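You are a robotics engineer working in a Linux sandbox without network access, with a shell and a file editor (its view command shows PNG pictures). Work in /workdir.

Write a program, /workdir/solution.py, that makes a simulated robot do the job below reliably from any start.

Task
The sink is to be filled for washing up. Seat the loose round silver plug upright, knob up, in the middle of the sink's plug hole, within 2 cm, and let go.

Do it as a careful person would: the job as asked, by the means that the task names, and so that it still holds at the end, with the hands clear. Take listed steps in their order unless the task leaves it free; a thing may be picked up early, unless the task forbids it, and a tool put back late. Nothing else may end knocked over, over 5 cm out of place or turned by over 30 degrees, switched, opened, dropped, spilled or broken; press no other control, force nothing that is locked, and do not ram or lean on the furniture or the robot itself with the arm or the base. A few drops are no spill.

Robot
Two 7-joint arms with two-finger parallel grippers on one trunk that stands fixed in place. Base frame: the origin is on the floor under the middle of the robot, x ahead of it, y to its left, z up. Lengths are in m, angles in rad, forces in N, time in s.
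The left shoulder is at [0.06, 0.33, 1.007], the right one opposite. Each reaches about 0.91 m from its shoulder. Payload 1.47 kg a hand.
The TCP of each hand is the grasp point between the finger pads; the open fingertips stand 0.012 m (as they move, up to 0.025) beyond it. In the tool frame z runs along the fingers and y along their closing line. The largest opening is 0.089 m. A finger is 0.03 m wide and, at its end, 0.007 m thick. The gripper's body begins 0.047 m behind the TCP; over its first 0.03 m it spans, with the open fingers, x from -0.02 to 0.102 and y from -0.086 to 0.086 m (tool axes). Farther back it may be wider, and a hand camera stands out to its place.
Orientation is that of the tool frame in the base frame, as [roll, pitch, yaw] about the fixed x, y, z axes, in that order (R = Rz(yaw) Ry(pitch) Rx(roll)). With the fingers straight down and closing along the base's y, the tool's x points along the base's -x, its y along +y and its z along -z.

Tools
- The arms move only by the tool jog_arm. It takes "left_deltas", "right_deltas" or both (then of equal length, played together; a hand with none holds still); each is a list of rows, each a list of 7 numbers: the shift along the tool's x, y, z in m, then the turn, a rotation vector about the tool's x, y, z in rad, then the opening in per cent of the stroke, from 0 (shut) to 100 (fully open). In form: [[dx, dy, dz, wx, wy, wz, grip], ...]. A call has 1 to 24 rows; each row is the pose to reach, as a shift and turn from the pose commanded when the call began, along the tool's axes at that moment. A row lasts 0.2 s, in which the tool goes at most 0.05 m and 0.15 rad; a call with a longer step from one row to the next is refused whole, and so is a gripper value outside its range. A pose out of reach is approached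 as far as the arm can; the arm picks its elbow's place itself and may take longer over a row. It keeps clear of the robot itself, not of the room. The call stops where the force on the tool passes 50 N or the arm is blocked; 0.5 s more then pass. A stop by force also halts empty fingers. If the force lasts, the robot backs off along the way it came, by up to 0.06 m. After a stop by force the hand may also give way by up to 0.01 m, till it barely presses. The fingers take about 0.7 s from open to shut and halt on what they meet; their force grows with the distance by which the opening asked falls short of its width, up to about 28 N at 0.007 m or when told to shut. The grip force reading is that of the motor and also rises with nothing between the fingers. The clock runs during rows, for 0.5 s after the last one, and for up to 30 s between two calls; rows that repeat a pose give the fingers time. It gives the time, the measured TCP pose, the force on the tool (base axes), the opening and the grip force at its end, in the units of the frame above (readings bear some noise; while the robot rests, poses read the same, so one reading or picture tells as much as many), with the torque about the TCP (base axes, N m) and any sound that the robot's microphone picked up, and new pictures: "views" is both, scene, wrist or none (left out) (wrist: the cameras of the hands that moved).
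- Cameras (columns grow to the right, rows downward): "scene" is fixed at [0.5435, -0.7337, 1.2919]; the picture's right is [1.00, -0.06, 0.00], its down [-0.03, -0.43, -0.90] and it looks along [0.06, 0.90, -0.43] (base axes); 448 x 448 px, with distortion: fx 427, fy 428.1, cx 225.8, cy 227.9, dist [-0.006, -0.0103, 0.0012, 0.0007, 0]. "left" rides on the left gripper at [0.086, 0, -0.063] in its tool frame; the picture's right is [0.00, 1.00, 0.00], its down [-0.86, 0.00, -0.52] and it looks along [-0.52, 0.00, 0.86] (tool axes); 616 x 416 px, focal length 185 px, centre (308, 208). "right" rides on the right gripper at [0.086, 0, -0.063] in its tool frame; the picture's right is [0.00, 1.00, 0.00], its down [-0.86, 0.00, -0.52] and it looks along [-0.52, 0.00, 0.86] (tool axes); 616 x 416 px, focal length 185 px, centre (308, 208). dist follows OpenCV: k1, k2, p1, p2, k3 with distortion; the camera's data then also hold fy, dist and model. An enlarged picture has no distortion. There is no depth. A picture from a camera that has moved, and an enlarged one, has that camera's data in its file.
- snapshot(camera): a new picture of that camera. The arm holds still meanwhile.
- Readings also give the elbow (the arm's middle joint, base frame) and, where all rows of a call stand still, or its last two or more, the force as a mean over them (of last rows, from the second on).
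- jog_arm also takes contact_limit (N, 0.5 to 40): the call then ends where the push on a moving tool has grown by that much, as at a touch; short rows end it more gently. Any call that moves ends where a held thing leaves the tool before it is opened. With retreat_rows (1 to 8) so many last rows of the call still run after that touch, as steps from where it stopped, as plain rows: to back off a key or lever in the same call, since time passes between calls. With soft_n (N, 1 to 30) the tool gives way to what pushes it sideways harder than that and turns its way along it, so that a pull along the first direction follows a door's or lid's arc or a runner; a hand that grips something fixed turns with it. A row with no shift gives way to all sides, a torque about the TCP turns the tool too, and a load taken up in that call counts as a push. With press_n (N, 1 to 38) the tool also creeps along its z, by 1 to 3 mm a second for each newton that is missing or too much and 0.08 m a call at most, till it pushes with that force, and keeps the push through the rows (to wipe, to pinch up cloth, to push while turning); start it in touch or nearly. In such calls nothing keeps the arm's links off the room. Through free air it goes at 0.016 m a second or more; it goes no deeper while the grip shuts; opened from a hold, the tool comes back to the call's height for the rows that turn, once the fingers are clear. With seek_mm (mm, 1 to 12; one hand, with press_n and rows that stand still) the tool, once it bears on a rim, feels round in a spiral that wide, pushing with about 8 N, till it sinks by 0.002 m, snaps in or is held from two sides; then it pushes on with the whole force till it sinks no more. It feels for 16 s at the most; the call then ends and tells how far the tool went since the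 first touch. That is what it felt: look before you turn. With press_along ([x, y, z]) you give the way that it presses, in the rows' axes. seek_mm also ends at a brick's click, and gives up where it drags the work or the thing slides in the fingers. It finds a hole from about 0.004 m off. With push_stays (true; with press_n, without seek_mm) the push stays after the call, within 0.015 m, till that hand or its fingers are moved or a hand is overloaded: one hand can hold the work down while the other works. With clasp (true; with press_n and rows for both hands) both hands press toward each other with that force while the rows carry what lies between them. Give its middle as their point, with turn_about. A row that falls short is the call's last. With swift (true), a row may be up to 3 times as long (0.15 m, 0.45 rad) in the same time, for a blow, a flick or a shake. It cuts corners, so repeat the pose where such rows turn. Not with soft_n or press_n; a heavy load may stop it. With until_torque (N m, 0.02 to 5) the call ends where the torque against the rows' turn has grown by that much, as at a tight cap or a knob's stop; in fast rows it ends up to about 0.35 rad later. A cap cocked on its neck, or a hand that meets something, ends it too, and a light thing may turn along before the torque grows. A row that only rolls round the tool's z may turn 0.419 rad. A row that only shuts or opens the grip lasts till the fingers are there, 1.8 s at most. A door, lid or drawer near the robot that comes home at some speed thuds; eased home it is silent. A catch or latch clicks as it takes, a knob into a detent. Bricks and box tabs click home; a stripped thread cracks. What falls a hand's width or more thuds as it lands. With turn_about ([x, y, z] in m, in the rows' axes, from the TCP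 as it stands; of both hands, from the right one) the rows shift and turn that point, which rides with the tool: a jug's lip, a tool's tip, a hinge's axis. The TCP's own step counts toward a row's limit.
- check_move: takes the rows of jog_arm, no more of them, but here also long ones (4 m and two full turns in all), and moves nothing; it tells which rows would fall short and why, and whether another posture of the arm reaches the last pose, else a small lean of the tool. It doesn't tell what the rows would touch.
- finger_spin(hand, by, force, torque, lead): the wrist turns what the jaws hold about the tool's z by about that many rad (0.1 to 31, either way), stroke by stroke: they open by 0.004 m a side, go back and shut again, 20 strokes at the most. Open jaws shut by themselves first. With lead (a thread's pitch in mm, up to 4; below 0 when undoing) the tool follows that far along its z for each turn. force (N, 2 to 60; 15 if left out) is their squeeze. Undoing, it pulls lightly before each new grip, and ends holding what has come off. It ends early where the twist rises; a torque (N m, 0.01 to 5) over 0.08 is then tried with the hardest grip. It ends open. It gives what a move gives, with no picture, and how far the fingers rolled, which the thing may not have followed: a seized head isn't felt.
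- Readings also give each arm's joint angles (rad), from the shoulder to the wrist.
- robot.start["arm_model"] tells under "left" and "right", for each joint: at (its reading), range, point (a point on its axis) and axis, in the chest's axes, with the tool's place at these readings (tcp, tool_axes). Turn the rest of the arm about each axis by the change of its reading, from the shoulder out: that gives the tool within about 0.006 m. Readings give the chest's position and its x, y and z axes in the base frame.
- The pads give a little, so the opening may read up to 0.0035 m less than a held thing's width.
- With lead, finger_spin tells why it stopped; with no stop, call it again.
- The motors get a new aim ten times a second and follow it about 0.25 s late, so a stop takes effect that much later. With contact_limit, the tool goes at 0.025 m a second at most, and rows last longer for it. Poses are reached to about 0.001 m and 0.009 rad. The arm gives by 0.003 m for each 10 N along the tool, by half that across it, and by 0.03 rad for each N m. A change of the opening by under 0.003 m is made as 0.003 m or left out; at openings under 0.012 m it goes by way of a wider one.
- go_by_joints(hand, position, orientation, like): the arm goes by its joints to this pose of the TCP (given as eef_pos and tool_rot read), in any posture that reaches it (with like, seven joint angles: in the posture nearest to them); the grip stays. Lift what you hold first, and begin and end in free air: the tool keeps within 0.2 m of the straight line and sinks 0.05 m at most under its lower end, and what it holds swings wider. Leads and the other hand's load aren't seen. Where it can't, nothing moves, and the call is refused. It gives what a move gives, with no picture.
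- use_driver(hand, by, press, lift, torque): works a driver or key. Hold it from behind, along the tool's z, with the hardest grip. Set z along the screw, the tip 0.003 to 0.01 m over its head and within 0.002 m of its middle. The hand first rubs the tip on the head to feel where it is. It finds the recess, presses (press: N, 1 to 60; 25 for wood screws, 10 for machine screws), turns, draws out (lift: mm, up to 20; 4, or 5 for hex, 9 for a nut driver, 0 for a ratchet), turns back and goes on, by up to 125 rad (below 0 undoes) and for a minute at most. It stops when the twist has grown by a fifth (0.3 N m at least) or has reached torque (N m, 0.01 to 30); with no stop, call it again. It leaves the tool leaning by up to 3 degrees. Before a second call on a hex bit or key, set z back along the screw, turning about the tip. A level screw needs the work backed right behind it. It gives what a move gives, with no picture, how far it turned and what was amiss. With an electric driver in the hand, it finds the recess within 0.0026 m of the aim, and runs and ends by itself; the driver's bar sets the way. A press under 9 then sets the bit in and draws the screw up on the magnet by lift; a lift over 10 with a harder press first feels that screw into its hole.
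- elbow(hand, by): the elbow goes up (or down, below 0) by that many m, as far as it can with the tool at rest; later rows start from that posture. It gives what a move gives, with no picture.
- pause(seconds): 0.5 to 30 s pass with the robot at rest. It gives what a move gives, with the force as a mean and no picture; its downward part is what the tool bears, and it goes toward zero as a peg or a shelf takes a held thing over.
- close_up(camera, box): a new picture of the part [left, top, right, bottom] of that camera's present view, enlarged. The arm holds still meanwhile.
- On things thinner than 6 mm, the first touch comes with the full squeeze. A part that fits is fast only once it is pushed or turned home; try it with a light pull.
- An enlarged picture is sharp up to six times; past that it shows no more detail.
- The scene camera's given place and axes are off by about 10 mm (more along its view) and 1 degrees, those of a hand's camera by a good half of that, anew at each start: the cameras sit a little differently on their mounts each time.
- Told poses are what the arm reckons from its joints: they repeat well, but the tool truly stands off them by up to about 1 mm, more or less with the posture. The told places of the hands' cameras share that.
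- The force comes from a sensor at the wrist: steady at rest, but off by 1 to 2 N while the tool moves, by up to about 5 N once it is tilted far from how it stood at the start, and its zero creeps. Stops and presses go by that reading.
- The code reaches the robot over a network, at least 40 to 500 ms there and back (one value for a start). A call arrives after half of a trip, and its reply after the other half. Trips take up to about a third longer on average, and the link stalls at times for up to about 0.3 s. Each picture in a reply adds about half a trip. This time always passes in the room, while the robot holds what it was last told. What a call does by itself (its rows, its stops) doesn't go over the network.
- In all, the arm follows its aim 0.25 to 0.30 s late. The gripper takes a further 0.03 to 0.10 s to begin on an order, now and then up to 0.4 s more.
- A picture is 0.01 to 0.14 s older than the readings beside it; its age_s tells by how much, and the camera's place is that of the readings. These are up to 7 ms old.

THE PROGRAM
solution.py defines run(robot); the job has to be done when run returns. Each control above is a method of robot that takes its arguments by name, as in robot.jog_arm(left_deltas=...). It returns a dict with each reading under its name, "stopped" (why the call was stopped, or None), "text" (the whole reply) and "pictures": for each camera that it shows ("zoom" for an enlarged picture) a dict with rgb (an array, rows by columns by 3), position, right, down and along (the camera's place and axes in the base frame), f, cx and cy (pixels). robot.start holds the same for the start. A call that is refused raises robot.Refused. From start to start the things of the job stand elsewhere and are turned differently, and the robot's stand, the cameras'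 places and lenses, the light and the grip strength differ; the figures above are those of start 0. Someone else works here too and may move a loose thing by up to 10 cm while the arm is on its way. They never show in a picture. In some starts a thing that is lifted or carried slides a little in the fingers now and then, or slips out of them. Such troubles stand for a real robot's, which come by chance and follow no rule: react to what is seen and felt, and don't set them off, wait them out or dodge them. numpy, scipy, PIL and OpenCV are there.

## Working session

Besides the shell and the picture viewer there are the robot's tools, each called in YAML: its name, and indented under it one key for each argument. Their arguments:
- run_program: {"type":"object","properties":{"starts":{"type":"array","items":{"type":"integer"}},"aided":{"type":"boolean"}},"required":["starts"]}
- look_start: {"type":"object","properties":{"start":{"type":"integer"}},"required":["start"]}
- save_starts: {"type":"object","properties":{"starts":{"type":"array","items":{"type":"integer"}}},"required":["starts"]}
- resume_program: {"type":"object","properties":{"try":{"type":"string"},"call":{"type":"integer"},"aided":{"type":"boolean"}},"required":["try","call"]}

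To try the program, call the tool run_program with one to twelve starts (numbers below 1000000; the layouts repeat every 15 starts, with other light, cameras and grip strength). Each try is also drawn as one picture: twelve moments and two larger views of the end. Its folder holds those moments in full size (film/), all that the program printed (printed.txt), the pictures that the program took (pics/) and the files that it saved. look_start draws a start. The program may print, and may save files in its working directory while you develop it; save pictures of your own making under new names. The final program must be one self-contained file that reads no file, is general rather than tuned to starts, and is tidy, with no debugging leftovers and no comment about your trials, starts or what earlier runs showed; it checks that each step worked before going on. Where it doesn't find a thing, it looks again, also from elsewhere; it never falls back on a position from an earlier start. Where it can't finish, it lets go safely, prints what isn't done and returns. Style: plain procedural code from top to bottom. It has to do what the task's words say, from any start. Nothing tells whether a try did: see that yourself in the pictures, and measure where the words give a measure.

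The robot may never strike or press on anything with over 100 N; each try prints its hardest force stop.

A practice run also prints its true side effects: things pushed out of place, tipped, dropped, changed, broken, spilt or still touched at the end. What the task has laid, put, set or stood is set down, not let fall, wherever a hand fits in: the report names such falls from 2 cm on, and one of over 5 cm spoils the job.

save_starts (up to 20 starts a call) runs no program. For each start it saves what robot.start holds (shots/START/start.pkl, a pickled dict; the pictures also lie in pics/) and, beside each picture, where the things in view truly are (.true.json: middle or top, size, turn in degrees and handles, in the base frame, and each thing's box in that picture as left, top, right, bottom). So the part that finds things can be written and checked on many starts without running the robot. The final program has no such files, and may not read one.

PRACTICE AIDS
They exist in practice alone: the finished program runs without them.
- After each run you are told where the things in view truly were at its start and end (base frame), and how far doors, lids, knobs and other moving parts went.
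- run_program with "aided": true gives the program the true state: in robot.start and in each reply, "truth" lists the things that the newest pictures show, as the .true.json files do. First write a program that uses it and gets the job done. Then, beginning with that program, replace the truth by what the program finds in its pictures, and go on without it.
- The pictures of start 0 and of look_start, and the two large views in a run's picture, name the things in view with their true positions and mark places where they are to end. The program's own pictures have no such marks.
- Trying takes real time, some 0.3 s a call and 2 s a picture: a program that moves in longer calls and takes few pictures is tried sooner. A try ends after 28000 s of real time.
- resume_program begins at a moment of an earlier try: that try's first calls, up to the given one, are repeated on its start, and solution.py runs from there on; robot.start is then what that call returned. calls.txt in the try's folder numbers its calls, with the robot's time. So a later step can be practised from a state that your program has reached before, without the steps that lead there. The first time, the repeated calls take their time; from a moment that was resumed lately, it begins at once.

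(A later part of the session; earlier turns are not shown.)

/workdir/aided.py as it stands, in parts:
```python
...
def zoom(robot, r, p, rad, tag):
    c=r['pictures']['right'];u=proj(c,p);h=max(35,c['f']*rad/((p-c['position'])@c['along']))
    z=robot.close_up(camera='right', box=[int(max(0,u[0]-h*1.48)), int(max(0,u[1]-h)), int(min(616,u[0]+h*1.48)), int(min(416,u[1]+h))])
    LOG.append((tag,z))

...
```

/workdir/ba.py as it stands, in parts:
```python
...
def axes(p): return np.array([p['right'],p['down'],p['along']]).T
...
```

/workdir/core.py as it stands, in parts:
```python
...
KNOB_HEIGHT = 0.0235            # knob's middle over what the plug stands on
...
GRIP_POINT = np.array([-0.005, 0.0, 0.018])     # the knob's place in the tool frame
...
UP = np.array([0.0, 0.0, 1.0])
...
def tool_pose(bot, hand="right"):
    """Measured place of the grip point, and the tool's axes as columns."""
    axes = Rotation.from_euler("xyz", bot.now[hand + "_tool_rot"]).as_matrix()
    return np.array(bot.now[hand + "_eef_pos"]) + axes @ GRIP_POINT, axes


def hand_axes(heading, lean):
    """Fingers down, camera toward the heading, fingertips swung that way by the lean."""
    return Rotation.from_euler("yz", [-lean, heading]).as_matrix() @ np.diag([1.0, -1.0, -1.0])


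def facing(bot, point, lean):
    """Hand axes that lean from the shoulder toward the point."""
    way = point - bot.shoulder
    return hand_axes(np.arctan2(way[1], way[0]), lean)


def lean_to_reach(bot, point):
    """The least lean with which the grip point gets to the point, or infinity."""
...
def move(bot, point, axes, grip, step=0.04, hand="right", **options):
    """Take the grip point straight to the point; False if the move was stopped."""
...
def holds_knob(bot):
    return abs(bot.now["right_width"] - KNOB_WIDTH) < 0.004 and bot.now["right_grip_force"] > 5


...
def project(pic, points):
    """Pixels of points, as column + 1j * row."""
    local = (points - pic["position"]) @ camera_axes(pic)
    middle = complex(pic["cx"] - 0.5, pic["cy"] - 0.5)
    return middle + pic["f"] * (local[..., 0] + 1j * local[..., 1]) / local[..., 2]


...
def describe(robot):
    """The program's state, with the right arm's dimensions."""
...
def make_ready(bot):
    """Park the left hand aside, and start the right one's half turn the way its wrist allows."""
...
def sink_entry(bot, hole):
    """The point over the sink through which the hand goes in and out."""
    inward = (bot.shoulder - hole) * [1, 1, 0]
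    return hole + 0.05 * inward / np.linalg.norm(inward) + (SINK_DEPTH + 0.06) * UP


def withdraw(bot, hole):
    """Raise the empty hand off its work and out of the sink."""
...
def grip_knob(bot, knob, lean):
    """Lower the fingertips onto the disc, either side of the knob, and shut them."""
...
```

View /workdir/runs/011_start36/film.png

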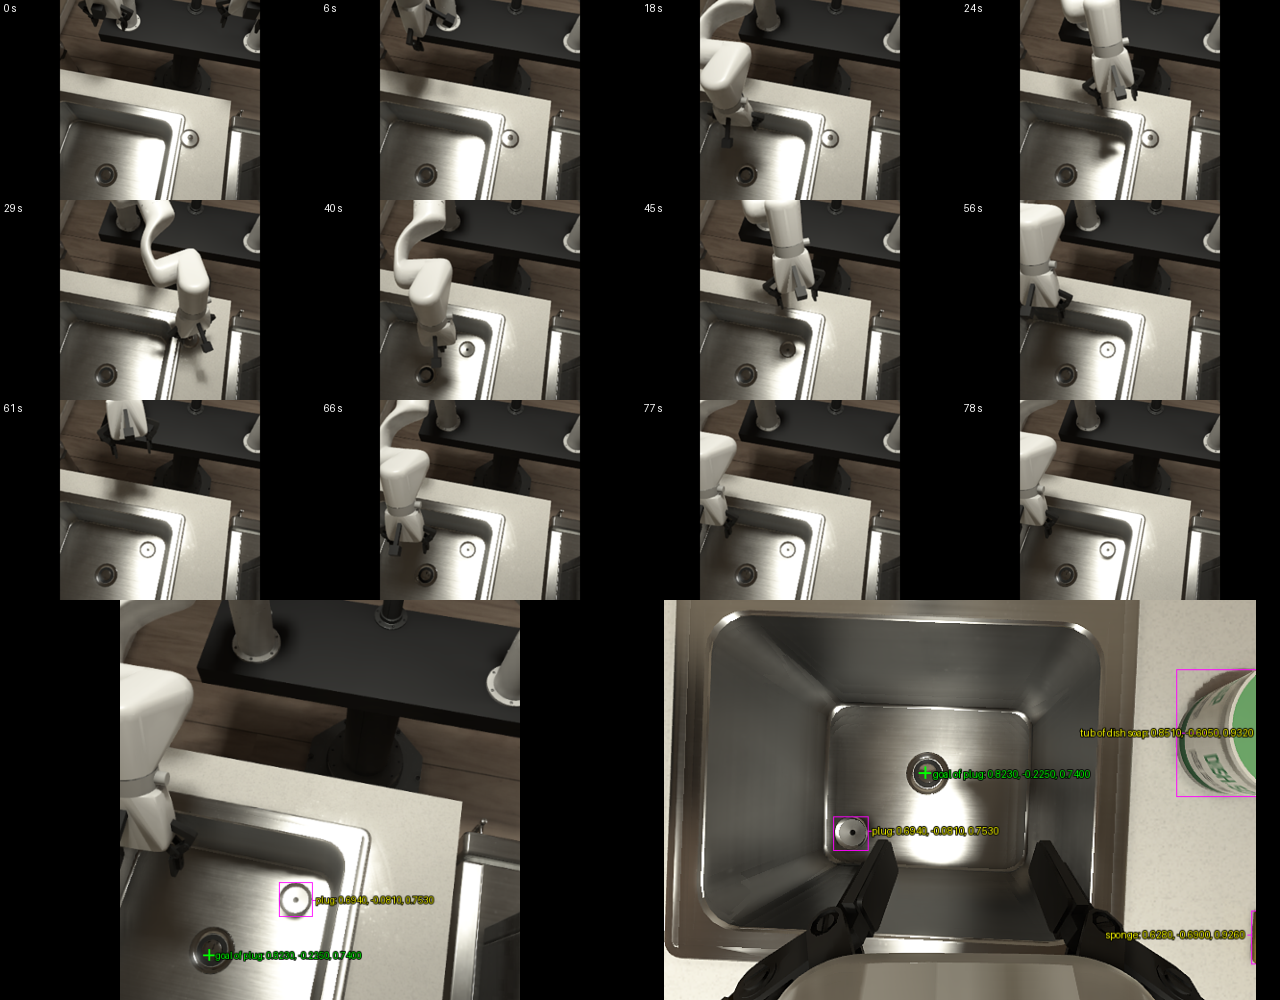

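```bash
cd /workdir && grep -v "^  fit\|^measure" runs/011_start36/log.txt | cut -c1-330 | head -30; ls runs/011_start36/pics | head -80; cat runs/011_start36/calls.txt | head -30
```

```text
jog_arm 0 2.1 [0.3813, -0.2623, 1.1171] [-3.142, 0.0, 3.14] F [-0.2, -0.1, 0.0] w 0.0888 0.0 [1.311, -0.738, -0.688, 2.042, -0.445, 1.698, -2.436] []
jog_arm 13 5.5 [0.4504, -0.257, 1.1482] [3.141, -0.002, 1.571] F [-0.1, -0.3, -0.1] w 0.0888 0.0 [1.005, -0.318, -0.654, 1.765, -0.19, 1.632, -1.206] []
jog_arm 10 8.3 [0.6157, -0.0525, 1.1179] [-3.141, -0.539, 0.462] F [-0.1, -0.2, 0.0] w 0.0888 0.1 [0.983, 0.103, -0.548, 1.714, 0.082, 0.801, -0.052] []
jog_arm 10 11.8 [0.7132, -0.1769, 1.0141] [-3.14, -0.352, -0.803] F [-0.2, 0.1, 0.1] w 0.0888 0.0 [0.805, 0.698, -0.771, 1.178, 0.178, 1.225, 0.969] []
jog_arm 9 15.2 [0.6835, -0.231, 1.0105] [3.14, -0.903, 0.101] F [0.1, -0.3, -0.1] w 0.0888 0.1 [0.614, 0.155, -0.475, 2.21, -0.08, -0.108, 0.162] []
jog_arm 7 18.0 [0.6883, -0.2265, 1.0033] [3.14, -0.099, 0.103] F [-0.2, -0.2, 0.1] w 0.0888 0.1 [0.374, 0.511, -0.293, 1.29, 0.145, 1.26, -0.019] []
jog_arm 8 21.2 [0.7233, -0.2608, 1.0132] [3.138, -0.401, 1.0] F [-0.1, -0.1, -0.2] w 0.0888 0.0 [0.047, 0.497, -0.061, 1.33, 0.405, 1.121, -1.147] []
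jog_arm 7 24.3 [0.6151, -0.0523, 1.1196] [-3.135, -0.541, 0.461] F [0.0, -0.3, -0.2] w 0.0888 0.1 [0.469, 0.086, -0.009, 1.716, 0.01, 0.799, -0.007] []
jog_arm 5 27.5 [0.6495, 0.0639, 1.0442] [-3.14, -0.235, 0.59] F [0.0, -0.1, -0.3] w 0.0669 0.1 [0.59, 0.731, -0.002, 0.843, 0.002, 1.332, -0.002] []
jog_arm 3 29.4 [0.6547, 0.0697, 0.9787] [-3.14, -0.237, 0.59] F [-0.1, -0.1, 0.4] w 0.0669 0.1 [0.59, 0.726, 0.002, 1.04, 0.0, 1.138, 0.002] []
jog_arm 4 31.5 [0.6546, 0.0697, 0.9565] [3.135, -0.233, 0.6] F [-0.2, 0.0, -0.1] w 0.0361 0.1 [0.592, 0.731, 0.002, 1.094, -0.007, 1.084, -0.003] []
jog_arm 18 34.7 [0.6551, 0.0688, 0.9473] [3.138, -0.232, 0.595] F [0.0, 0.2, 0.5] w 0.0361 0.1 [0.59, 0.733, 0.002, 1.117, -0.005, 1.059, 0.0] ["stopped in row 13 (right hand): the force on the tool changed by as much as was asked; the commanded pose now lies on the row's line, as far along as the tool got"]
jog_arm 2 36.3 [0.6548, 0.0694, 0.948] [3.138, -0.232, 0.595] F [-0.3, 0.7, 1.6] w 0.0199 27.8 [0.59, 0.731, 0.002, 1.117, -0.005, 1.061, 0.0] []
jog_arm 4 37.8 [0.6545, 0.0692, 0.9928] [3.138, -0.232, 0.593] F [-0.1, -0.2, -0.3] w 0.0199 27.9 [0.59, 0.733, 0.005, 0.984, -0.007, 1.19, 0.0] []
jog_arm 10 40.1 [0.7392, -0.1429, 0.9932] [-3.142, -0.239, 0.27] F [0.0, 0.0, -0.2] w 0.0 22.7 [0.318, 0.661, -0.082, 1.108, 0.059, 1.136, -0.03] ['heard: thud', 'stopped in row 8 (right hand): the held thing left the tool; the commanded pose is now the measured one']
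jog_arm 4 41.7 [0.739, -0.1432, 1.0429] [-3.14, -0.237, 0.27] F [0.1, -0.3, 0.1] w 0.0361 0.0 [0.309, 0.693, -0.079, 0.915, 0.056, 1.299, -0.026] []
jog_arm 5 43.6 [0.6154, -0.0516, 1.118] [3.138, -0.546, 0.464] F [-0.1, 0.0, -0.3] w 0.0888 0.1 [0.464, 0.086, 0.002, 1.723, -0.007, 0.789, 0.007] []
jog_arm 3 48.5 [0.5958, 0.0567, 1.098] [-3.141, -0.541, 0.627] F [-0.3, 0.0, -0.1] w 0.0888 0.0 [0.548, 0.229, 0.087, 1.595, -0.028, 0.778, 0.016] []
jog_arm 9 54.6 [0.6951, -0.2493, 1.0965] [-3.138, -0.545, 0.124] F [0.1, 0.1, -0.1] w 0.0888 0.0 [0.248, 0.155, -0.133, 1.696, 0.037, 0.747, -0.021] []
jog_arm 6 60.2 [0.495, -0.1518, 1.1584] [-3.141, -0.539, 0.388] F [-0.4, 0.1, -0.2] w 0.0888 0.0 [0.414, -0.419, -0.021, 2.112, -0.014, 0.909, 0.012] []
jog_arm 8 66.0 [0.7686, -0.2328, 1.0153] [3.141, -0.55, 0.136] F [-0.1, 0.2, -0.2] w 0.0888 0.1 [0.25, 0.457, -0.14, 1.513, 0.101, 0.627, -0.059] []
jog_arm 3 70.8 [0.7292, -0.1639, 1.013] [-3.139, -0.541, 0.246] F [0.1, 0.0, -0.2] w 0.0888 0.1 [0.33, 0.37, -0.099, 1.644, 0.066, 0.588, -0.045] []
jog_arm 4 75.1 [0.7282, -0.3003, 1.0134] [-3.138, -0.543, 0.042] F [0.0, 0.3, -0.1] w 0.0888 0.0 [0.201, 0.302, -0.175, 1.742, 0.096, 0.562, -0.061] []
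000_left.json
000_left.png
000_right.json
000_right.png
000_scene.json
000_scene.png
004_right.json
004_right.png
005_zoom.json
005_zoom.png
006_right.json
006_right.png
008_zoom.json
008_zoom.png
009_right.json
009_right.png
010_zoom.json
010_zoom.png
011_right.json
011_right.png
013_zoom.json
013_zoom.png
014_right.json
014_right.png
015_zoom.json
015_zoom.png
016_right.json
016_right.png
018_zoom.json
018_zoom.png
019_right.json
019_right.png
020_zoom.json
020_zoom.png
021_right.json
021_right.png
023_zoom.json
023_zoom.png
032_right.json
032_right.png
033_zoom.json
033_zoom.png
034_zoom.json
034_zoom.png
035_zoom.json
035_zoom.png
036_zoom.json
036_zoom.png
038_zoom.json
038_zoom.png
039_zoom.json
039_zoom.png
040_right.json
040_right.png
041_zoom.json
041_zoom.png
042_zoom.json
042_zoom.png
043_zoom.json
043_zoom.png
044_zoom.json
044_zoom.png
045_zoom.json
045_zoom.png
047_zoom.json
047_zoom.png
048_right.json
048_right.png
049_zoom.json
049_zoom.png
050_zoom.json
050_zoom.png
052_zoom.json
052_zoom.png
053_zoom.json
053_zoom.png
054_zoom.json
054_zoom.png
055_zoom.json
055_zoom.png
1 2.1 s jog_arm
2 5.5 s jog_arm
3 8.3 s jog_arm
4 8.9 s close_up
5 11.8 s jog_arm
6 12.2 s close_up
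7 15.2 s jog_arm
8 15.6 s close_up
9 18.0 s jog_arm
10 18.4 s close_up
11 21.2 s jog_arm
12 21.6 s close_up
13 24.3 s jog_arm
14 24.7 s close_up
15 27.5 s jog_arm
16 27.8 s close_up
17 29.4 s jog_arm
18 29.7 s close_up
19 31.5 s jog_arm
20 34.7 s jog_arm
21 36.3 s jog_arm
22 37.8 s jog_arm
23 40.1 s jog_arm
24 41.7 s jog_arm
25 43.6 s jog_arm
26 44.1 s close_up
27 44.5 s close_up
28 44.9 s close_up
29 45.3 s close_up
30 45.8 s close_up
```

```bash
cd /workdir && ls runs/011_start36/pics | grep right | tr '\n' ' '; cat runs/011_start36/pics/032_right.json; cat mont.py; cat aided.py | head -70; cat shots/0/pics/*right*.true.json | head -60
```

```text
000_right.json 000_right.png 004_right.json 004_right.png 006_right.json 006_right.png 009_right.json 009_right.png 011_right.json 011_right.png 014_right.json 014_right.png 016_right.json 016_right.png 019_right.json 019_right.png 021_right.json 021_right.png 032_right.json 032_right.png 040_right.json 040_right.png 048_right.json 048_right.png 056_right.json 056_right.png 064_right.json 064_right.png 072_right.json 072_right.png 080_right.json 080_right.png {"position": [0.6528, -0.0326, 1.2162], "right": [0.446, -0.8951, 0.0025], "down": [-0.8951, -0.446, -0.0016], "along": [0.0026, -0.0015, -1.0], "f": 185.1, "cx": 308.0, "cy": 208.0, "age_s": 0.037}import cv2,sys,numpy as np
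def mont(files,cols,out='v.png',w=616,h=448):
    ims=[]
    for f in files:
        i=cv2.imread(f) if isinstance(f,str) else f
        s=min(w/i.shape[1],h/i.shape[0]);i=cv2.resize(i,None,fx=s,fy=s,interpolation=cv2.INTER_AREA if s<1 else cv2.INTER_CUBIC)
        c=np.zeros((h,w,3),np.uint8);c[:i.shape[0],:i.shape[1]]=i[:h,:w]
        if isinstance(f,str): cv2.putText(c,'/'.join(f.split('/')[-3::2]),(4,14),0,0.45,(0,255,255),1)
        ims.append(c)
    while len(ims)%cols: ims.append(ims[0]*0)
    cv2.imwrite(out,np.vstack([np.hstack(ims[i:i+cols]) for i in range(0,len(ims),cols)]))
if __name__=='__main__':
    a=sys.argv[1].split('x');mont(sys.argv[2:],int(a[0]),'v.png',*map(int,a[1:]))
import numpy as np, pickle
from scipy.spatial.transform import Rotation as Rot
LOG=[];TXT=open('log.txt','w')
def pose(r, hand='right'):
    return np.array(r[hand+'_eef_pos']), Rot.from_euler('xyz', r[hand+'_tool_rot']).as_matrix()

def orient(yaw, tilt):
    return Rot.from_euler('z', yaw).as_matrix() @ Rot.from_euler('y', -tilt).as_matrix() @ np.diag([1., -1, -1])

def brief(tag, r):
    extra=[l for l in r['text'].split('\n') if not l.startswith(('left_','right_','chest','t:','right joints'))]
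    pl=[(t['centre'],t['tilt']) for t in r.get('truth',[]) if t['name']=='plug'] if r.get('pictures') else ''
    print(tag, r['t'], r['right_eef_pos'], r['right_tool_rot'], 'F', r['right_ft_force'], 'w', r['right_width'], r['right_grip_force'], 'q', r['right_joint angles'], 'el', r['right_elbow'], r['stopped'], extra, pl, file=TXT, flush=True)
    LOG.append((tag,r))

def move(robot, r, p, R, grip, tag='', hand='right', step=0.04, **kw):
    while True:
        p0, R0 = pose(r, hand)
        d = R0.T @ (np.array(p) - p0); w = Rot.from_matrix(R0.T @ R).as_rotvec()
        n = max(1, int(np.ceil(max(np.linalg.norm(d) / step, np.linalg.norm(w) / 0.13))))
        rows = [list(d * k / n) + list(w * k / n) + [grip] for k in range(1, min(n, 24) + 1)]
        r = robot.jog_arm(**{hand+'_deltas':rows}, **kw)
        brief(tag, r)
        if n <= 24 or r['stopped']: return r

def proj(c, p):
    d = np.array(p) - c['position']
    return np.array([c['cx'] + c['f'] * d @ c['right'] / (d @ c['along']), c['cy'] + c['f'] * d @ c['down'] / (d @ c['along'])])

def zoom(robot, r, p, rad, tag):
    c=r['pictures']['right'];u=proj(c,p);h=max(35,c['f']*rad/((p-c['position'])@c['along']))
    z=robot.close_up(camera='right', box=[int(max(0,u[0]-h*1.48)), int(max(0,u[1]-h)), int(min(616,u[0]+h*1.48)), int(min(416,u[1]+h))])
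    LOG.append((tag,z))

def get(r,name,old=None):
    for t in r['truth']:
        if t['name']==name: return np.array(t['handles'][0] if name=='plug' else t['top'])
    return old

SH=np.array([0.06,-0.33,1.007])
def yaw_to(p): return np.arctan2(p[1]-SH[1],p[0]-SH[0])

def run(robot):
    try: job(robot)
    finally: pickle.dump(LOG,open('log.pkl','wb'))


up=np.array([0,0,1.])
def need(p):
    rr=np.hypot(*(p-SH)[:2])
    for tilt in np.radians(np.arange(10,60,0.5)):
        if np.hypot(rr-0.265*np.sin(tilt)-0.076*np.cos(tilt),p[2]+0.265*np.cos(tilt)-0.076*np.sin(tilt)-SH[2])<0.640: break
    return tilt

def job(robot):
    r = robot.start
    knob=get(r,'plug');hole=get(r,'kitchen sink plug hole')
    p,R=pose(r,'left')
    if p[1]<0.4: r=move(robot,r,[0.35,0.42,p[2]],R,100,'left','left')
    r = move(robot, r, [0.45, -0.2, 1.15], orient(np.pi / 2, 0), 100,'flip')
    r = move(robot, r, [0.62,-0.12,1.1], orient(0.3,0.54), 100, 'survey', views='wrist')
    knob=get(r,'plug',knob)
    zoom(robot,r,hole,0.07,'zhole0');zoom(robot,r,knob,0.06,'zplug0')
    for i,(d,y,t) in enumerate((([-0.08,0.05,0.24],-0.8,0.35),([-0.12,0,0.24],0.1,0.9),([-0.13,0,0.22],0.1,0.1),([-0.08,-0.04,0.24],1.0,0.35))):
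        r = move(robot, r, hole+d, orient(y,t), 100, f'cal{i}', views='wrist')
        zoom(robot,r,hole,0.07,f'zhole{i+1}')
    G=np.array([-0.003,0,0.018])
    goal=hole+0.024*up
    for attempt in range(4):
        p,R=pose(r)
{"time_s": 0.0, "things": [{"name": "plug", "centre": [0.655, 0.069, 0.925], "size": [0.068, 0.068, 0.027], "yaw": 0.0, "tilt": 3, "foot_top_z": [0.91, 0.94], "handles": [[0.655, 0.07, 0.934]], "box": [419, 283, 431, 297]}, {"name": "kitchen sink plug hole", "top": [0.823, -0.225, 0.74], "size": [0.024, 0.024], "yaw": -90.0}, {"name": "microwave door", "centre": [0.708, 0.556, 0.991], "handles": [[0.656, 0.411, 0.991]], "moves": "turns", "axis": [0.0, 0.0, -1.0], "pivot": [0.694, 0.728, 0.985], "now": 0.0, "shut_open": [0.0, 100.0], "box": [520, 286, 616, 374]}, {"name": "microwave power dial", "centre": [0.68, 0.326, 1.044], "handles": [[0.68, 0.326, 1.044]], "moves": "turns", "axis": [1.0, 0.0, 0.0], "pivot": [0.694, 0.326, 1.044], "now": 180.0, "shut_open": [0.0, 180.0], "box": [566, 350, 613, 384]}, {"name": "microwave timer dial", "centre": [0.68, 0.326, 0.947], "handles": [[0.68, 0.326, 0.947]], "moves": "turns", "axis": [1.0, 0.0, 0.0], "pivot": [0.694, 0.326, 0.947], "now": -0.0, "shut_open": [0.0, 300.0], "box": [518, 301, 549, 326]}]}
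```

```bash
cd /workdir && python3 - <<'E'
from PIL import Image
import glob
f=sorted(glob.glob('runs/011_start36/pics/*_right.png'))
print(f[-3:])
im=Image.open(f[-2]).resize((1232,832),Image.LANCZOS);im.save('v.png')
E
```

```text
['runs/011_start36/pics/064_right.png', 'runs/011_start36/pics/072_right.png', 'runs/011_start36/pics/080_right.png']
```

View /workdir/v.png

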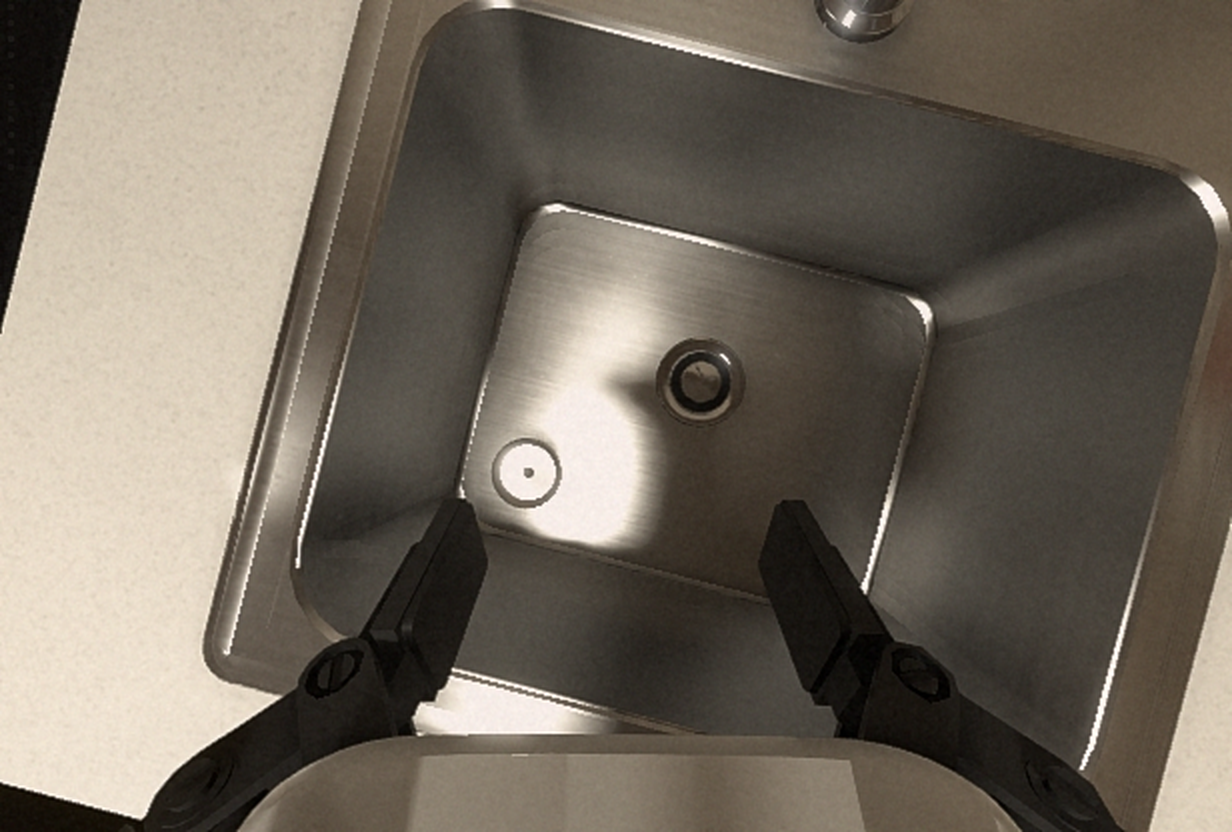

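```bash
cd /workdir && python3 - <<'E'
import json,numpy as np
c=json.load(open('runs/011_start36/pics/072_right.json'))
def bp(u,v,z):
    d=np.array(c['right'])*(u/2-c['cx'])/c['f']+np.array(c['down'])*(v/2-c['cy'])/c['f']+np.array(c['along'])
    p=np.array(c['position']);return (p+d*(z-p[2])/d[2])
h=bp(700,381,0.74);print('hole',h)
for n,u,v,z in [('floor left',490,360,0.75),('floor left',462,480,0.75),('floor far',700,238,0.75),('floor far',880,285,.75),('floor right',905,450,.75),('floor front',620,562,0.75),('floor front',720,590,.75),
 ('rim left',365,250,0.912),('rim left',305,540,0.912),('rim far',700,52,.912),('rim far',1100,148,.912),('rim right',1160,490,.912),('rim front',520,688,.912),('rim front',680,730,.912),('outer left',290,250,0.91),('plug',527,472,0.757)]:
    print(n,(bp(u,v,z)-h).round(3))
E
python3 - <<'E'
import sys;sys.path.insert(0,'/workdir')
import os;os.chdir('/workdir')
import glob
print(sorted(glob.glob('runs/011_start36/pics/0[3-7]*zoom.png')))
E
cd /workdir; python3 mont.py 4x308x208 runs/011_start36/pics/0{33,34,35,41,42,43,49,50,65,66,73,74}_zoom.png
```

```text
hole [ 0.82403623 -0.22603354  0.74      ]
floor left [-0.032  0.205  0.01 ]
floor left [-0.152  0.203  0.01 ]
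floor far [0.134 0.036 0.01 ]
floor far [ 0.132 -0.145  0.01 ]
floor right [-0.018 -0.208  0.01 ]
floor front [-0.192  0.034  0.01 ]
floor front [-0.194 -0.067  0.01 ]
rim left [-0.001  0.225  0.172]
rim left [-0.16   0.219  0.172]
rim far [0.146 0.077 0.172]
rim far [ 0.148 -0.143  0.172]
rim right [-0.021 -0.22   0.172]
rim front [-0.209  0.087  0.172]
rim front [-0.21  -0.002  0.172]
outer left [-0.01   0.266  0.17 ]
plug [-0.127  0.142  0.017]
['runs/011_start36/pics/033_zoom.png', 'runs/011_start36/pics/034_zoom.png', 'runs/011_start36/pics/035_zoom.png', 'runs/011_start36/pics/036_zoom.png', 'runs/011_start36/pics/038_zoom.png', 'runs/011_start36/pics/039_zoom.png', 'runs/011_start36/pics/041_zoom.png', 'runs/011_start36/pics/042_zoom.png', 'runs/011_start36/pics/043_zoom.png', 'runs/011_start36/pics/044_zoom.png', 'runs/011_start36/pics/045_zoom.png', 'runs/011_start36/pics/047_zoom.png', 'runs/011_start36/pics/049_zoom.png', 'runs/011_start36/pics/050_zoom.png', 'runs/011_start36/pics/052_zoom.png', 'runs/011_start36/pics/053_zoom.png', 'runs/011_start36/pics/054_zoom.png', 'runs/011_start36/pics/055_zoom.png', 'runs/011_start36/pics/057_zoom.png', 'runs/011_start36/pics/058_zoom.png', 'runs/011_start36/pics/060_zoom.png', 'runs/011_start36/pics/061_zoom.png', 'runs/011_start36/pics/062_zoom.png', 'runs/011_start36/pics/063_zoom.png', 'runs/011_start36/pics/065_zoom.png', 'runs/011_start36/pics/067_zoom.png', 'runs/011_start36/pics/068_zoom.png', 'runs/011_start36/pics/069_zoom.png', 'runs/011_start36/pics/070_zoom.png', 'runs/011_start36/pics/071_zoom.png', 'runs/011_start36/pics/073_zoom.png', 'runs/011_start36/pics/074_zoom.png', 'runs/011_start36/pics/076_zoom.png', 'runs/011_start36/pics/077_zoom.png', 'runs/011_start36/pics/078_zoom.png', 'runs/011_start36/pics/079_zoom.png'][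 WARN:0@0.082] global loadsave.cpp:275 findDecoder imread_('runs/011_start36/pics/066_zoom.png'): can't open/read file: check file path/integrity
Traceback (most recent call last):
  File "/workdir/mont.py", line 13, in <module>
    a=sys.argv[1].split('x');mont(sys.argv[2:],int(a[0]),'v.png',*map(int,a[1:]))
                             ~~~~^^^^^^^^^^^^^^^^^^^^^^^^^^^^^^^^^^^^^^^^^^^^^^^^
  File "/workdir/mont.py", line 6, in mont
    s=min(w/i.shape[1],h/i.shape[0]);i=cv2.resize(i,None,fx=s,fy=s,interpolation=cv2.INTER_AREA if s<1 else cv2.INTER_CUBIC)
            ^^^^^^^
AttributeError: 'NoneType' object has no attribute 'shape'
```

View /workdir/v.png

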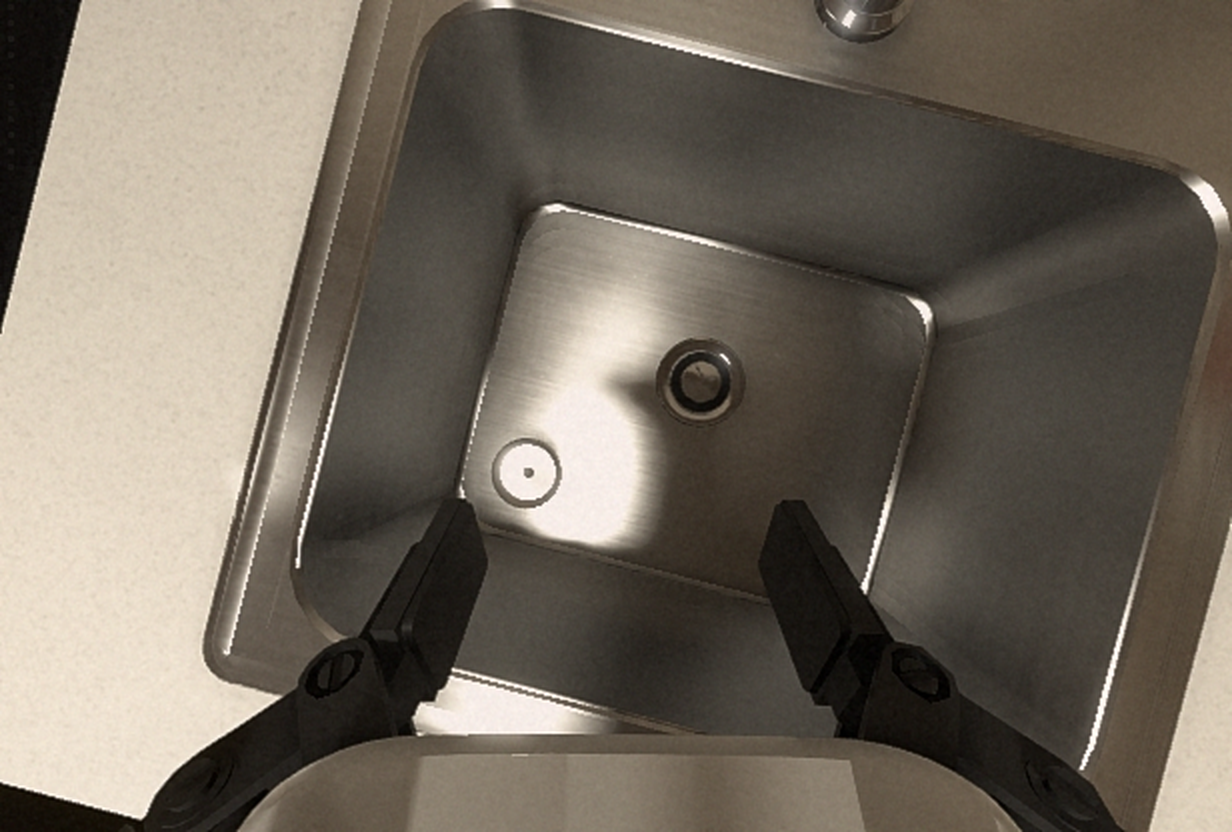

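```bash
cd /workdir && cat > exp_head.py <<'E'

import pickle
_TXT=open('log.txt','w')
def note(bot,tag):
    o=bot.now
    ex=[l for l in o['text'].split('\n') if not l.startswith(('left_','right_','chest','t:','right joints','left joints'))]
    pl=[(t['centre'],t['tilt'],t['handles']) for t in o.get('truth',[]) if t['name']=='plug'] if o.get('pictures') else ''
    print(tag,o['t'],tool_pose(bot)[0].round(4),o['right_tool_rot'],'F',o['right_ft_force'],'T',o['right_ft_torque'],'w',o['right_width'],o['right_grip_force'],'q',o['right_joint angles'],ex,pl,flush=True)
def devbot(robot):
    bot=SimpleNamespace(robot=robot,now=robot.start,mount=np.zeros(6))
    s=pickle.load(open('/workdir/shots/0/start.pkl','rb')) if False else None
    bot.shoulder=np.array([0.06,-0.33,1.007]);bot.arm_length=ARM;bot.wrist_from_grip=np.array(WFG);bot.look_down_lean=0.54
    return bot
def true_plug(bot):
    for t in bot.now['truth']:
        if t['name']=='plug':
            c=np.array(t['centre']);k=np.array(t['handles'][0]);return c,k,t['tilt']
E
python3 - <<'E'
import pickle,sys,numpy as np
sys.path.insert(0,'/workdir');import core
from types import SimpleNamespace
s=pickle.load(open('/workdir/shots/0/start.pkl','rb'))
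b=core.describe(SimpleNamespace(start=s));print(b.arm_length,b.wrist_from_grip,b.shoulder,b.look_down_lean)
open('/workdir/exp_head.py','a').write(f"ARM={b.arm_length}\nWFG={b.wrist_from_grip.tolist()}\n")
for k,v in s['arm_model']['right'].items(): print(k,v)
E
cat > exp1.py <<'E'
def zoomat(bot,p,r):
    v=bot.now['pictures']['right'];m=project(v,p);d=(p-v['position'])@v['along'];h=int(max(35,v['f']*r/d));w=h*616//416
    c=int(np.clip(m.real,w,616-w));rr=int(np.clip(m.imag,h,416-h))
    return bot.robot.close_up(camera='right',box=[c-w,rr-h,c+w,rr+h])['pictures']['zoom']
def run(robot):
    bot=devbot(robot);hole=np.array([0.823,-0.225,0.74])
    p=np.array([0.694,-0.081,0.753])
    for q,h,l in (([0.72,-0.14,1.0],0.3,0.3),([0.73,-0.14,0.88],0.3,0.1),([0.75,-0.17,0.80],0.3,0.15),([0.76,-0.2,0.765],0.3,0.15)):
        move(bot,np.array(q),hand_axes(h,l),100,0.03,views='both',contact_limit=8);note(bot,'v');zoomat(bot,p,0.05)
E
cat core.py exp_head.py exp1.py > solution.py
```

```text
0.6488946631518895 [-0.07098252  0.         -0.26478938] [ 0.06   -0.33    1.0071] 0.5435083906960532
at [1.18874, -0.62308, -0.47962, 2.08445, -0.27314, 1.62281, -2.36736]
range [[-3.05433, 3.05433], [-2.02458, 2.05949], [-3.05433, 3.05433], [-0.05236, 3.15905], [-3.05433, 3.05433], [-1.65806, 3.10669], [-3.05433, 3.05433]]
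point [[0.06, -0.33, 0.0], [0.06, -0.33, 0.0], [-0.0038, -0.4886, 0.2379], [0.0328, -0.4626, 0.2651], [0.2892, -0.241, 0.3574], [0.2892, -0.241, 0.3574], [0.3435, -0.1879, 0.2604]]
axis [[0.0, 0.0, 1.0], [-0.9279, 0.3729, 0.0], [-0.2176, -0.5414, 0.8121], [-0.6834, 0.6785, 0.2693], [0.7138, 0.6984, 0.0518], [-0.6993, 0.7148, -0.0002], [0.0, -0.0002, -1.0]]
slides [False, False, False, False, False, False, False]
tcp [0.3435, -0.1879, 0.1106]
tool_axes [[-1.0, -0.0003, 0.0], [-0.0003, 1.0, -0.0002], [0.0, -0.0002, -1.0]]
```

resume_program:
  try: "011_start36"
  call: 24
  aided: true

```text
start 36: the program ran to its end; ended at 59 s after 8 calls; force stops 0; side effects: wash sink drain1 plug tipped; wash sink drain1 plug was dropped, not set down; picture: runs/012_start36/film.png
truly, at the start (base frame, m): plug middle [0.655, 0.069, 0.925], turned 0.0 degrees; kitchen sink plug hole top [0.823, -0.225, 0.74], turned -90.0 degrees; microwave power dial middle [0.68, 0.326, 1.044], turned to 180.0 degrees (shut 0.0, open 180.0); microwave timer dial middle [0.68, 0.326, 0.947], turned to -0.0 degrees (shut 0.0, open 300.0)
truly, at the end (base frame, m): plug middle [0.694, -0.081, 0.753], turned 115.0 degrees; kitchen sink plug hole top [0.823, -0.225, 0.74], turned -90.0 degrees; microwave power dial middle [0.68, 0.326, 1.044], turned to 180.0 degrees (shut 0.0, open 180.0); microwave timer dial middle [0.68, 0.326, 0.947], turned to -0.0 degrees (shut 0.0, open 300.0); microwave door middle [0.708, 0.556, 0.991], turned to 0.0 degrees (shut 0.0, open 100.0); tub of dish soap middle [0.851, -0.605, 0.932], turned 0.0 degrees; left sink unit sink cupboard door middle [0.527, -0.024, 0.443], turned to 0.0 degrees (shut 0.0, open 94.0)
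truly, parts that move: microwave power dial turns from 0 (shut) to 180 (open) degrees: 180 at the start, 180 to 180 on the way, 180 at the end; microwave timer dial turns from 0 (shut) to 300 (open) degrees: -0 at the start, -0 to -0 on the way, -0 at the end; microwave door turns from 0 (shut) to 100 (open) degrees: 0 at the start, 0 to 0 on the way, 0 at the end; tap spout turns from 0 (shut) to 60 (open) degrees: 60 at the start, 60 to 60 on the way, 60 at the end; left sink unit sink cupboard door turns from 0 (shut) to 94 (open) degrees: 0 at the start, 0 to 0 on the way, 0 at the end
v 44.5 [ 0.7198 -0.1392  0.9995] [3.138, -0.297, 0.3] F [0.1, -0.4, -0.1] T [0.07, 0.0, 0.02] w 0.0888 0.0 q [0.333, 0.517, -0.073, 1.29, 0.045, 1.04, -0.042] [] [([0.694, -0.081, 0.753], 180, [[0.694, -0.081, 0.744]])]
v 50.7 [ 0.7309 -0.1403  0.8803] [3.141, -0.101, 0.3] F [-0.7, -0.2, -0.2] T [0.02, -0.11, 0.0] w 0.0888 0.1 q [0.309, 0.822, -0.061, 1.061, 0.052, 1.159, -0.049] [] [([0.694, -0.081, 0.753], 180, [[0.694, -0.081, 0.744]])]
v 55.5 [ 0.7497 -0.1694  0.7996] [-3.138, -0.15, 0.3] F [-0.4, 0.3, -0.1] T [-0.03, -0.07, -0.01] w 0.0888 0.1 q [0.257, 0.897, -0.051, 1.182, 0.068, 0.916, -0.11] [] [([0.694, -0.081, 0.753], 180, [[0.694, -0.081, 0.744]])]
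v 58.8 [ 0.7603 -0.2002  0.7653] [-3.138, -0.15, 0.3] F [0.3, -0.1, 0.0] T [0.01, 0.04, 0.0] w 0.0888 0.0 q [0.206, 0.965, -0.044, 1.159, 0.075, 0.871, -0.162] [] [([0.694, -0.081, 0.753], 180, [[0.694, -0.081, 0.744]])]
```

```bash
cd /workdir && ls runs/012_start36/pics; python3 mont.py 2 runs/012_start36/pics/*_zoom.png $(ls runs/012_start36/pics/*_scene.png | tail -1) $(ls runs/012_start36/pics/*_right.png | tail -1)
```

```text
033_right.json
033_right.png
033_scene.json
033_scene.png
034_zoom.json
034_zoom.png
035_right.json
035_right.png
035_scene.json
035_scene.png
036_zoom.json
036_zoom.png
037_right.json
037_right.png
037_scene.json
037_scene.png
038_zoom.json
038_zoom.png
039_right.json
039_right.png
039_scene.json
039_scene.png
040_zoom.json
040_zoom.png
```

View /workdir/v.png

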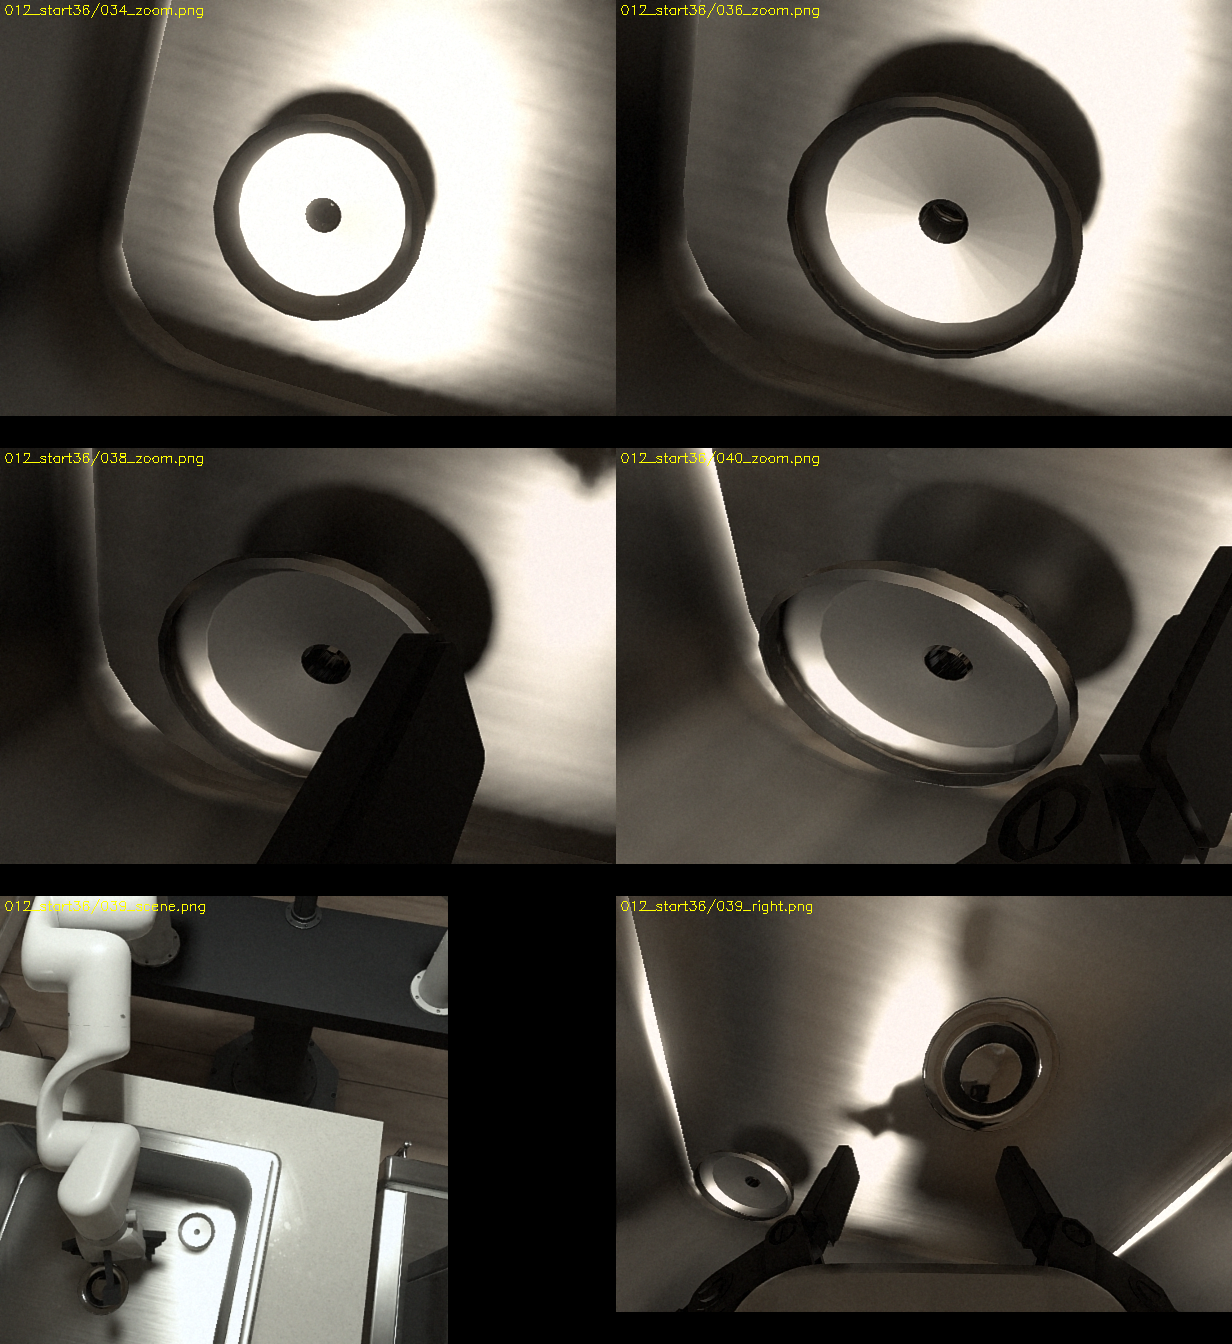

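```bash
cd /workdir && cat > exp2.py <<'E'
def fetch_and_drop(bot,frac):
    """aided: take the plug by truth, carry it and open on the way"""
    robot=bot.robot
    hole=[np.array(t['top']) for t in robot.start['truth'] if 'hole' in t['name']][0]
    knob=true_plug(bot)[1]
    make_ready(bot)
    lean=max(lean_to_reach(bot, hole + KNOB_HEIGHT * UP), lean_to_reach(bot, knob + 0.025 * UP))
    move(bot,np.array([0.6,-0.05,1.08]),facing(bot,knob,lean),75)
    for _ in range(4):
        move(bot,knob+0.04*UP,facing(bot,knob,lean),75,views='wrist');knob=true_plug(bot)[1]
        grip_knob(bot,knob,lean)
        entry=sink_entry(bot,hole)
        move(bot,np.r_[knob[:2],entry[2]],facing(bot,knob,lean),0,0.012)
        if holds_knob(bot): break
        withdraw(bot,hole)
    here,start=tool_pose(bot);axes=facing(bot,hole,lean)
    shift=start.T@(entry-axes@GRIP_POINT-here)+GRIP_POINT;turn=Rotation.from_matrix(start.T@axes).as_rotvec()
    n=10;k0=int(frac*n);ph=frac*n-k0
    rows=[[*(shift*min(1,(k-1+max(ph,0.01))/n)).tolist(),*(turn*min(1,(k-1+ph)/n)).tolist(),0 if k<=k0+1 else 40] for k in range(1,n+2)]
    bot.now=robot.jog_arm(right_deltas=rows)
    robot.pause(seconds=3)
    move(bot,entry+0.02*UP,facing(bot,hole,0.54),100,views='wrist')
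    return hole
E
cat > exp3.py <<'E'
def run(robot):
    bot=describe(robot)
    frac=0.15+0.5*np.random.default_rng(int(robot.start['pictures']['right']['rgb'].sum())).random()
    hole=fetch_and_drop(bot,frac)
    c,k,t=true_plug(bot)
    print('DROP frac %.2f'%frac,(c-hole).round(3),t,((k-c)/np.linalg.norm(k-c)).round(2))
    bot.now=robot.pause(seconds=3);bot.now=robot.snapshot(camera='right')
    print((true_plug(bot)[0]-c).round(3))
E
cat core.py exp_head.py exp2.py exp3.py > solution.py
```

```text
(no output)
```

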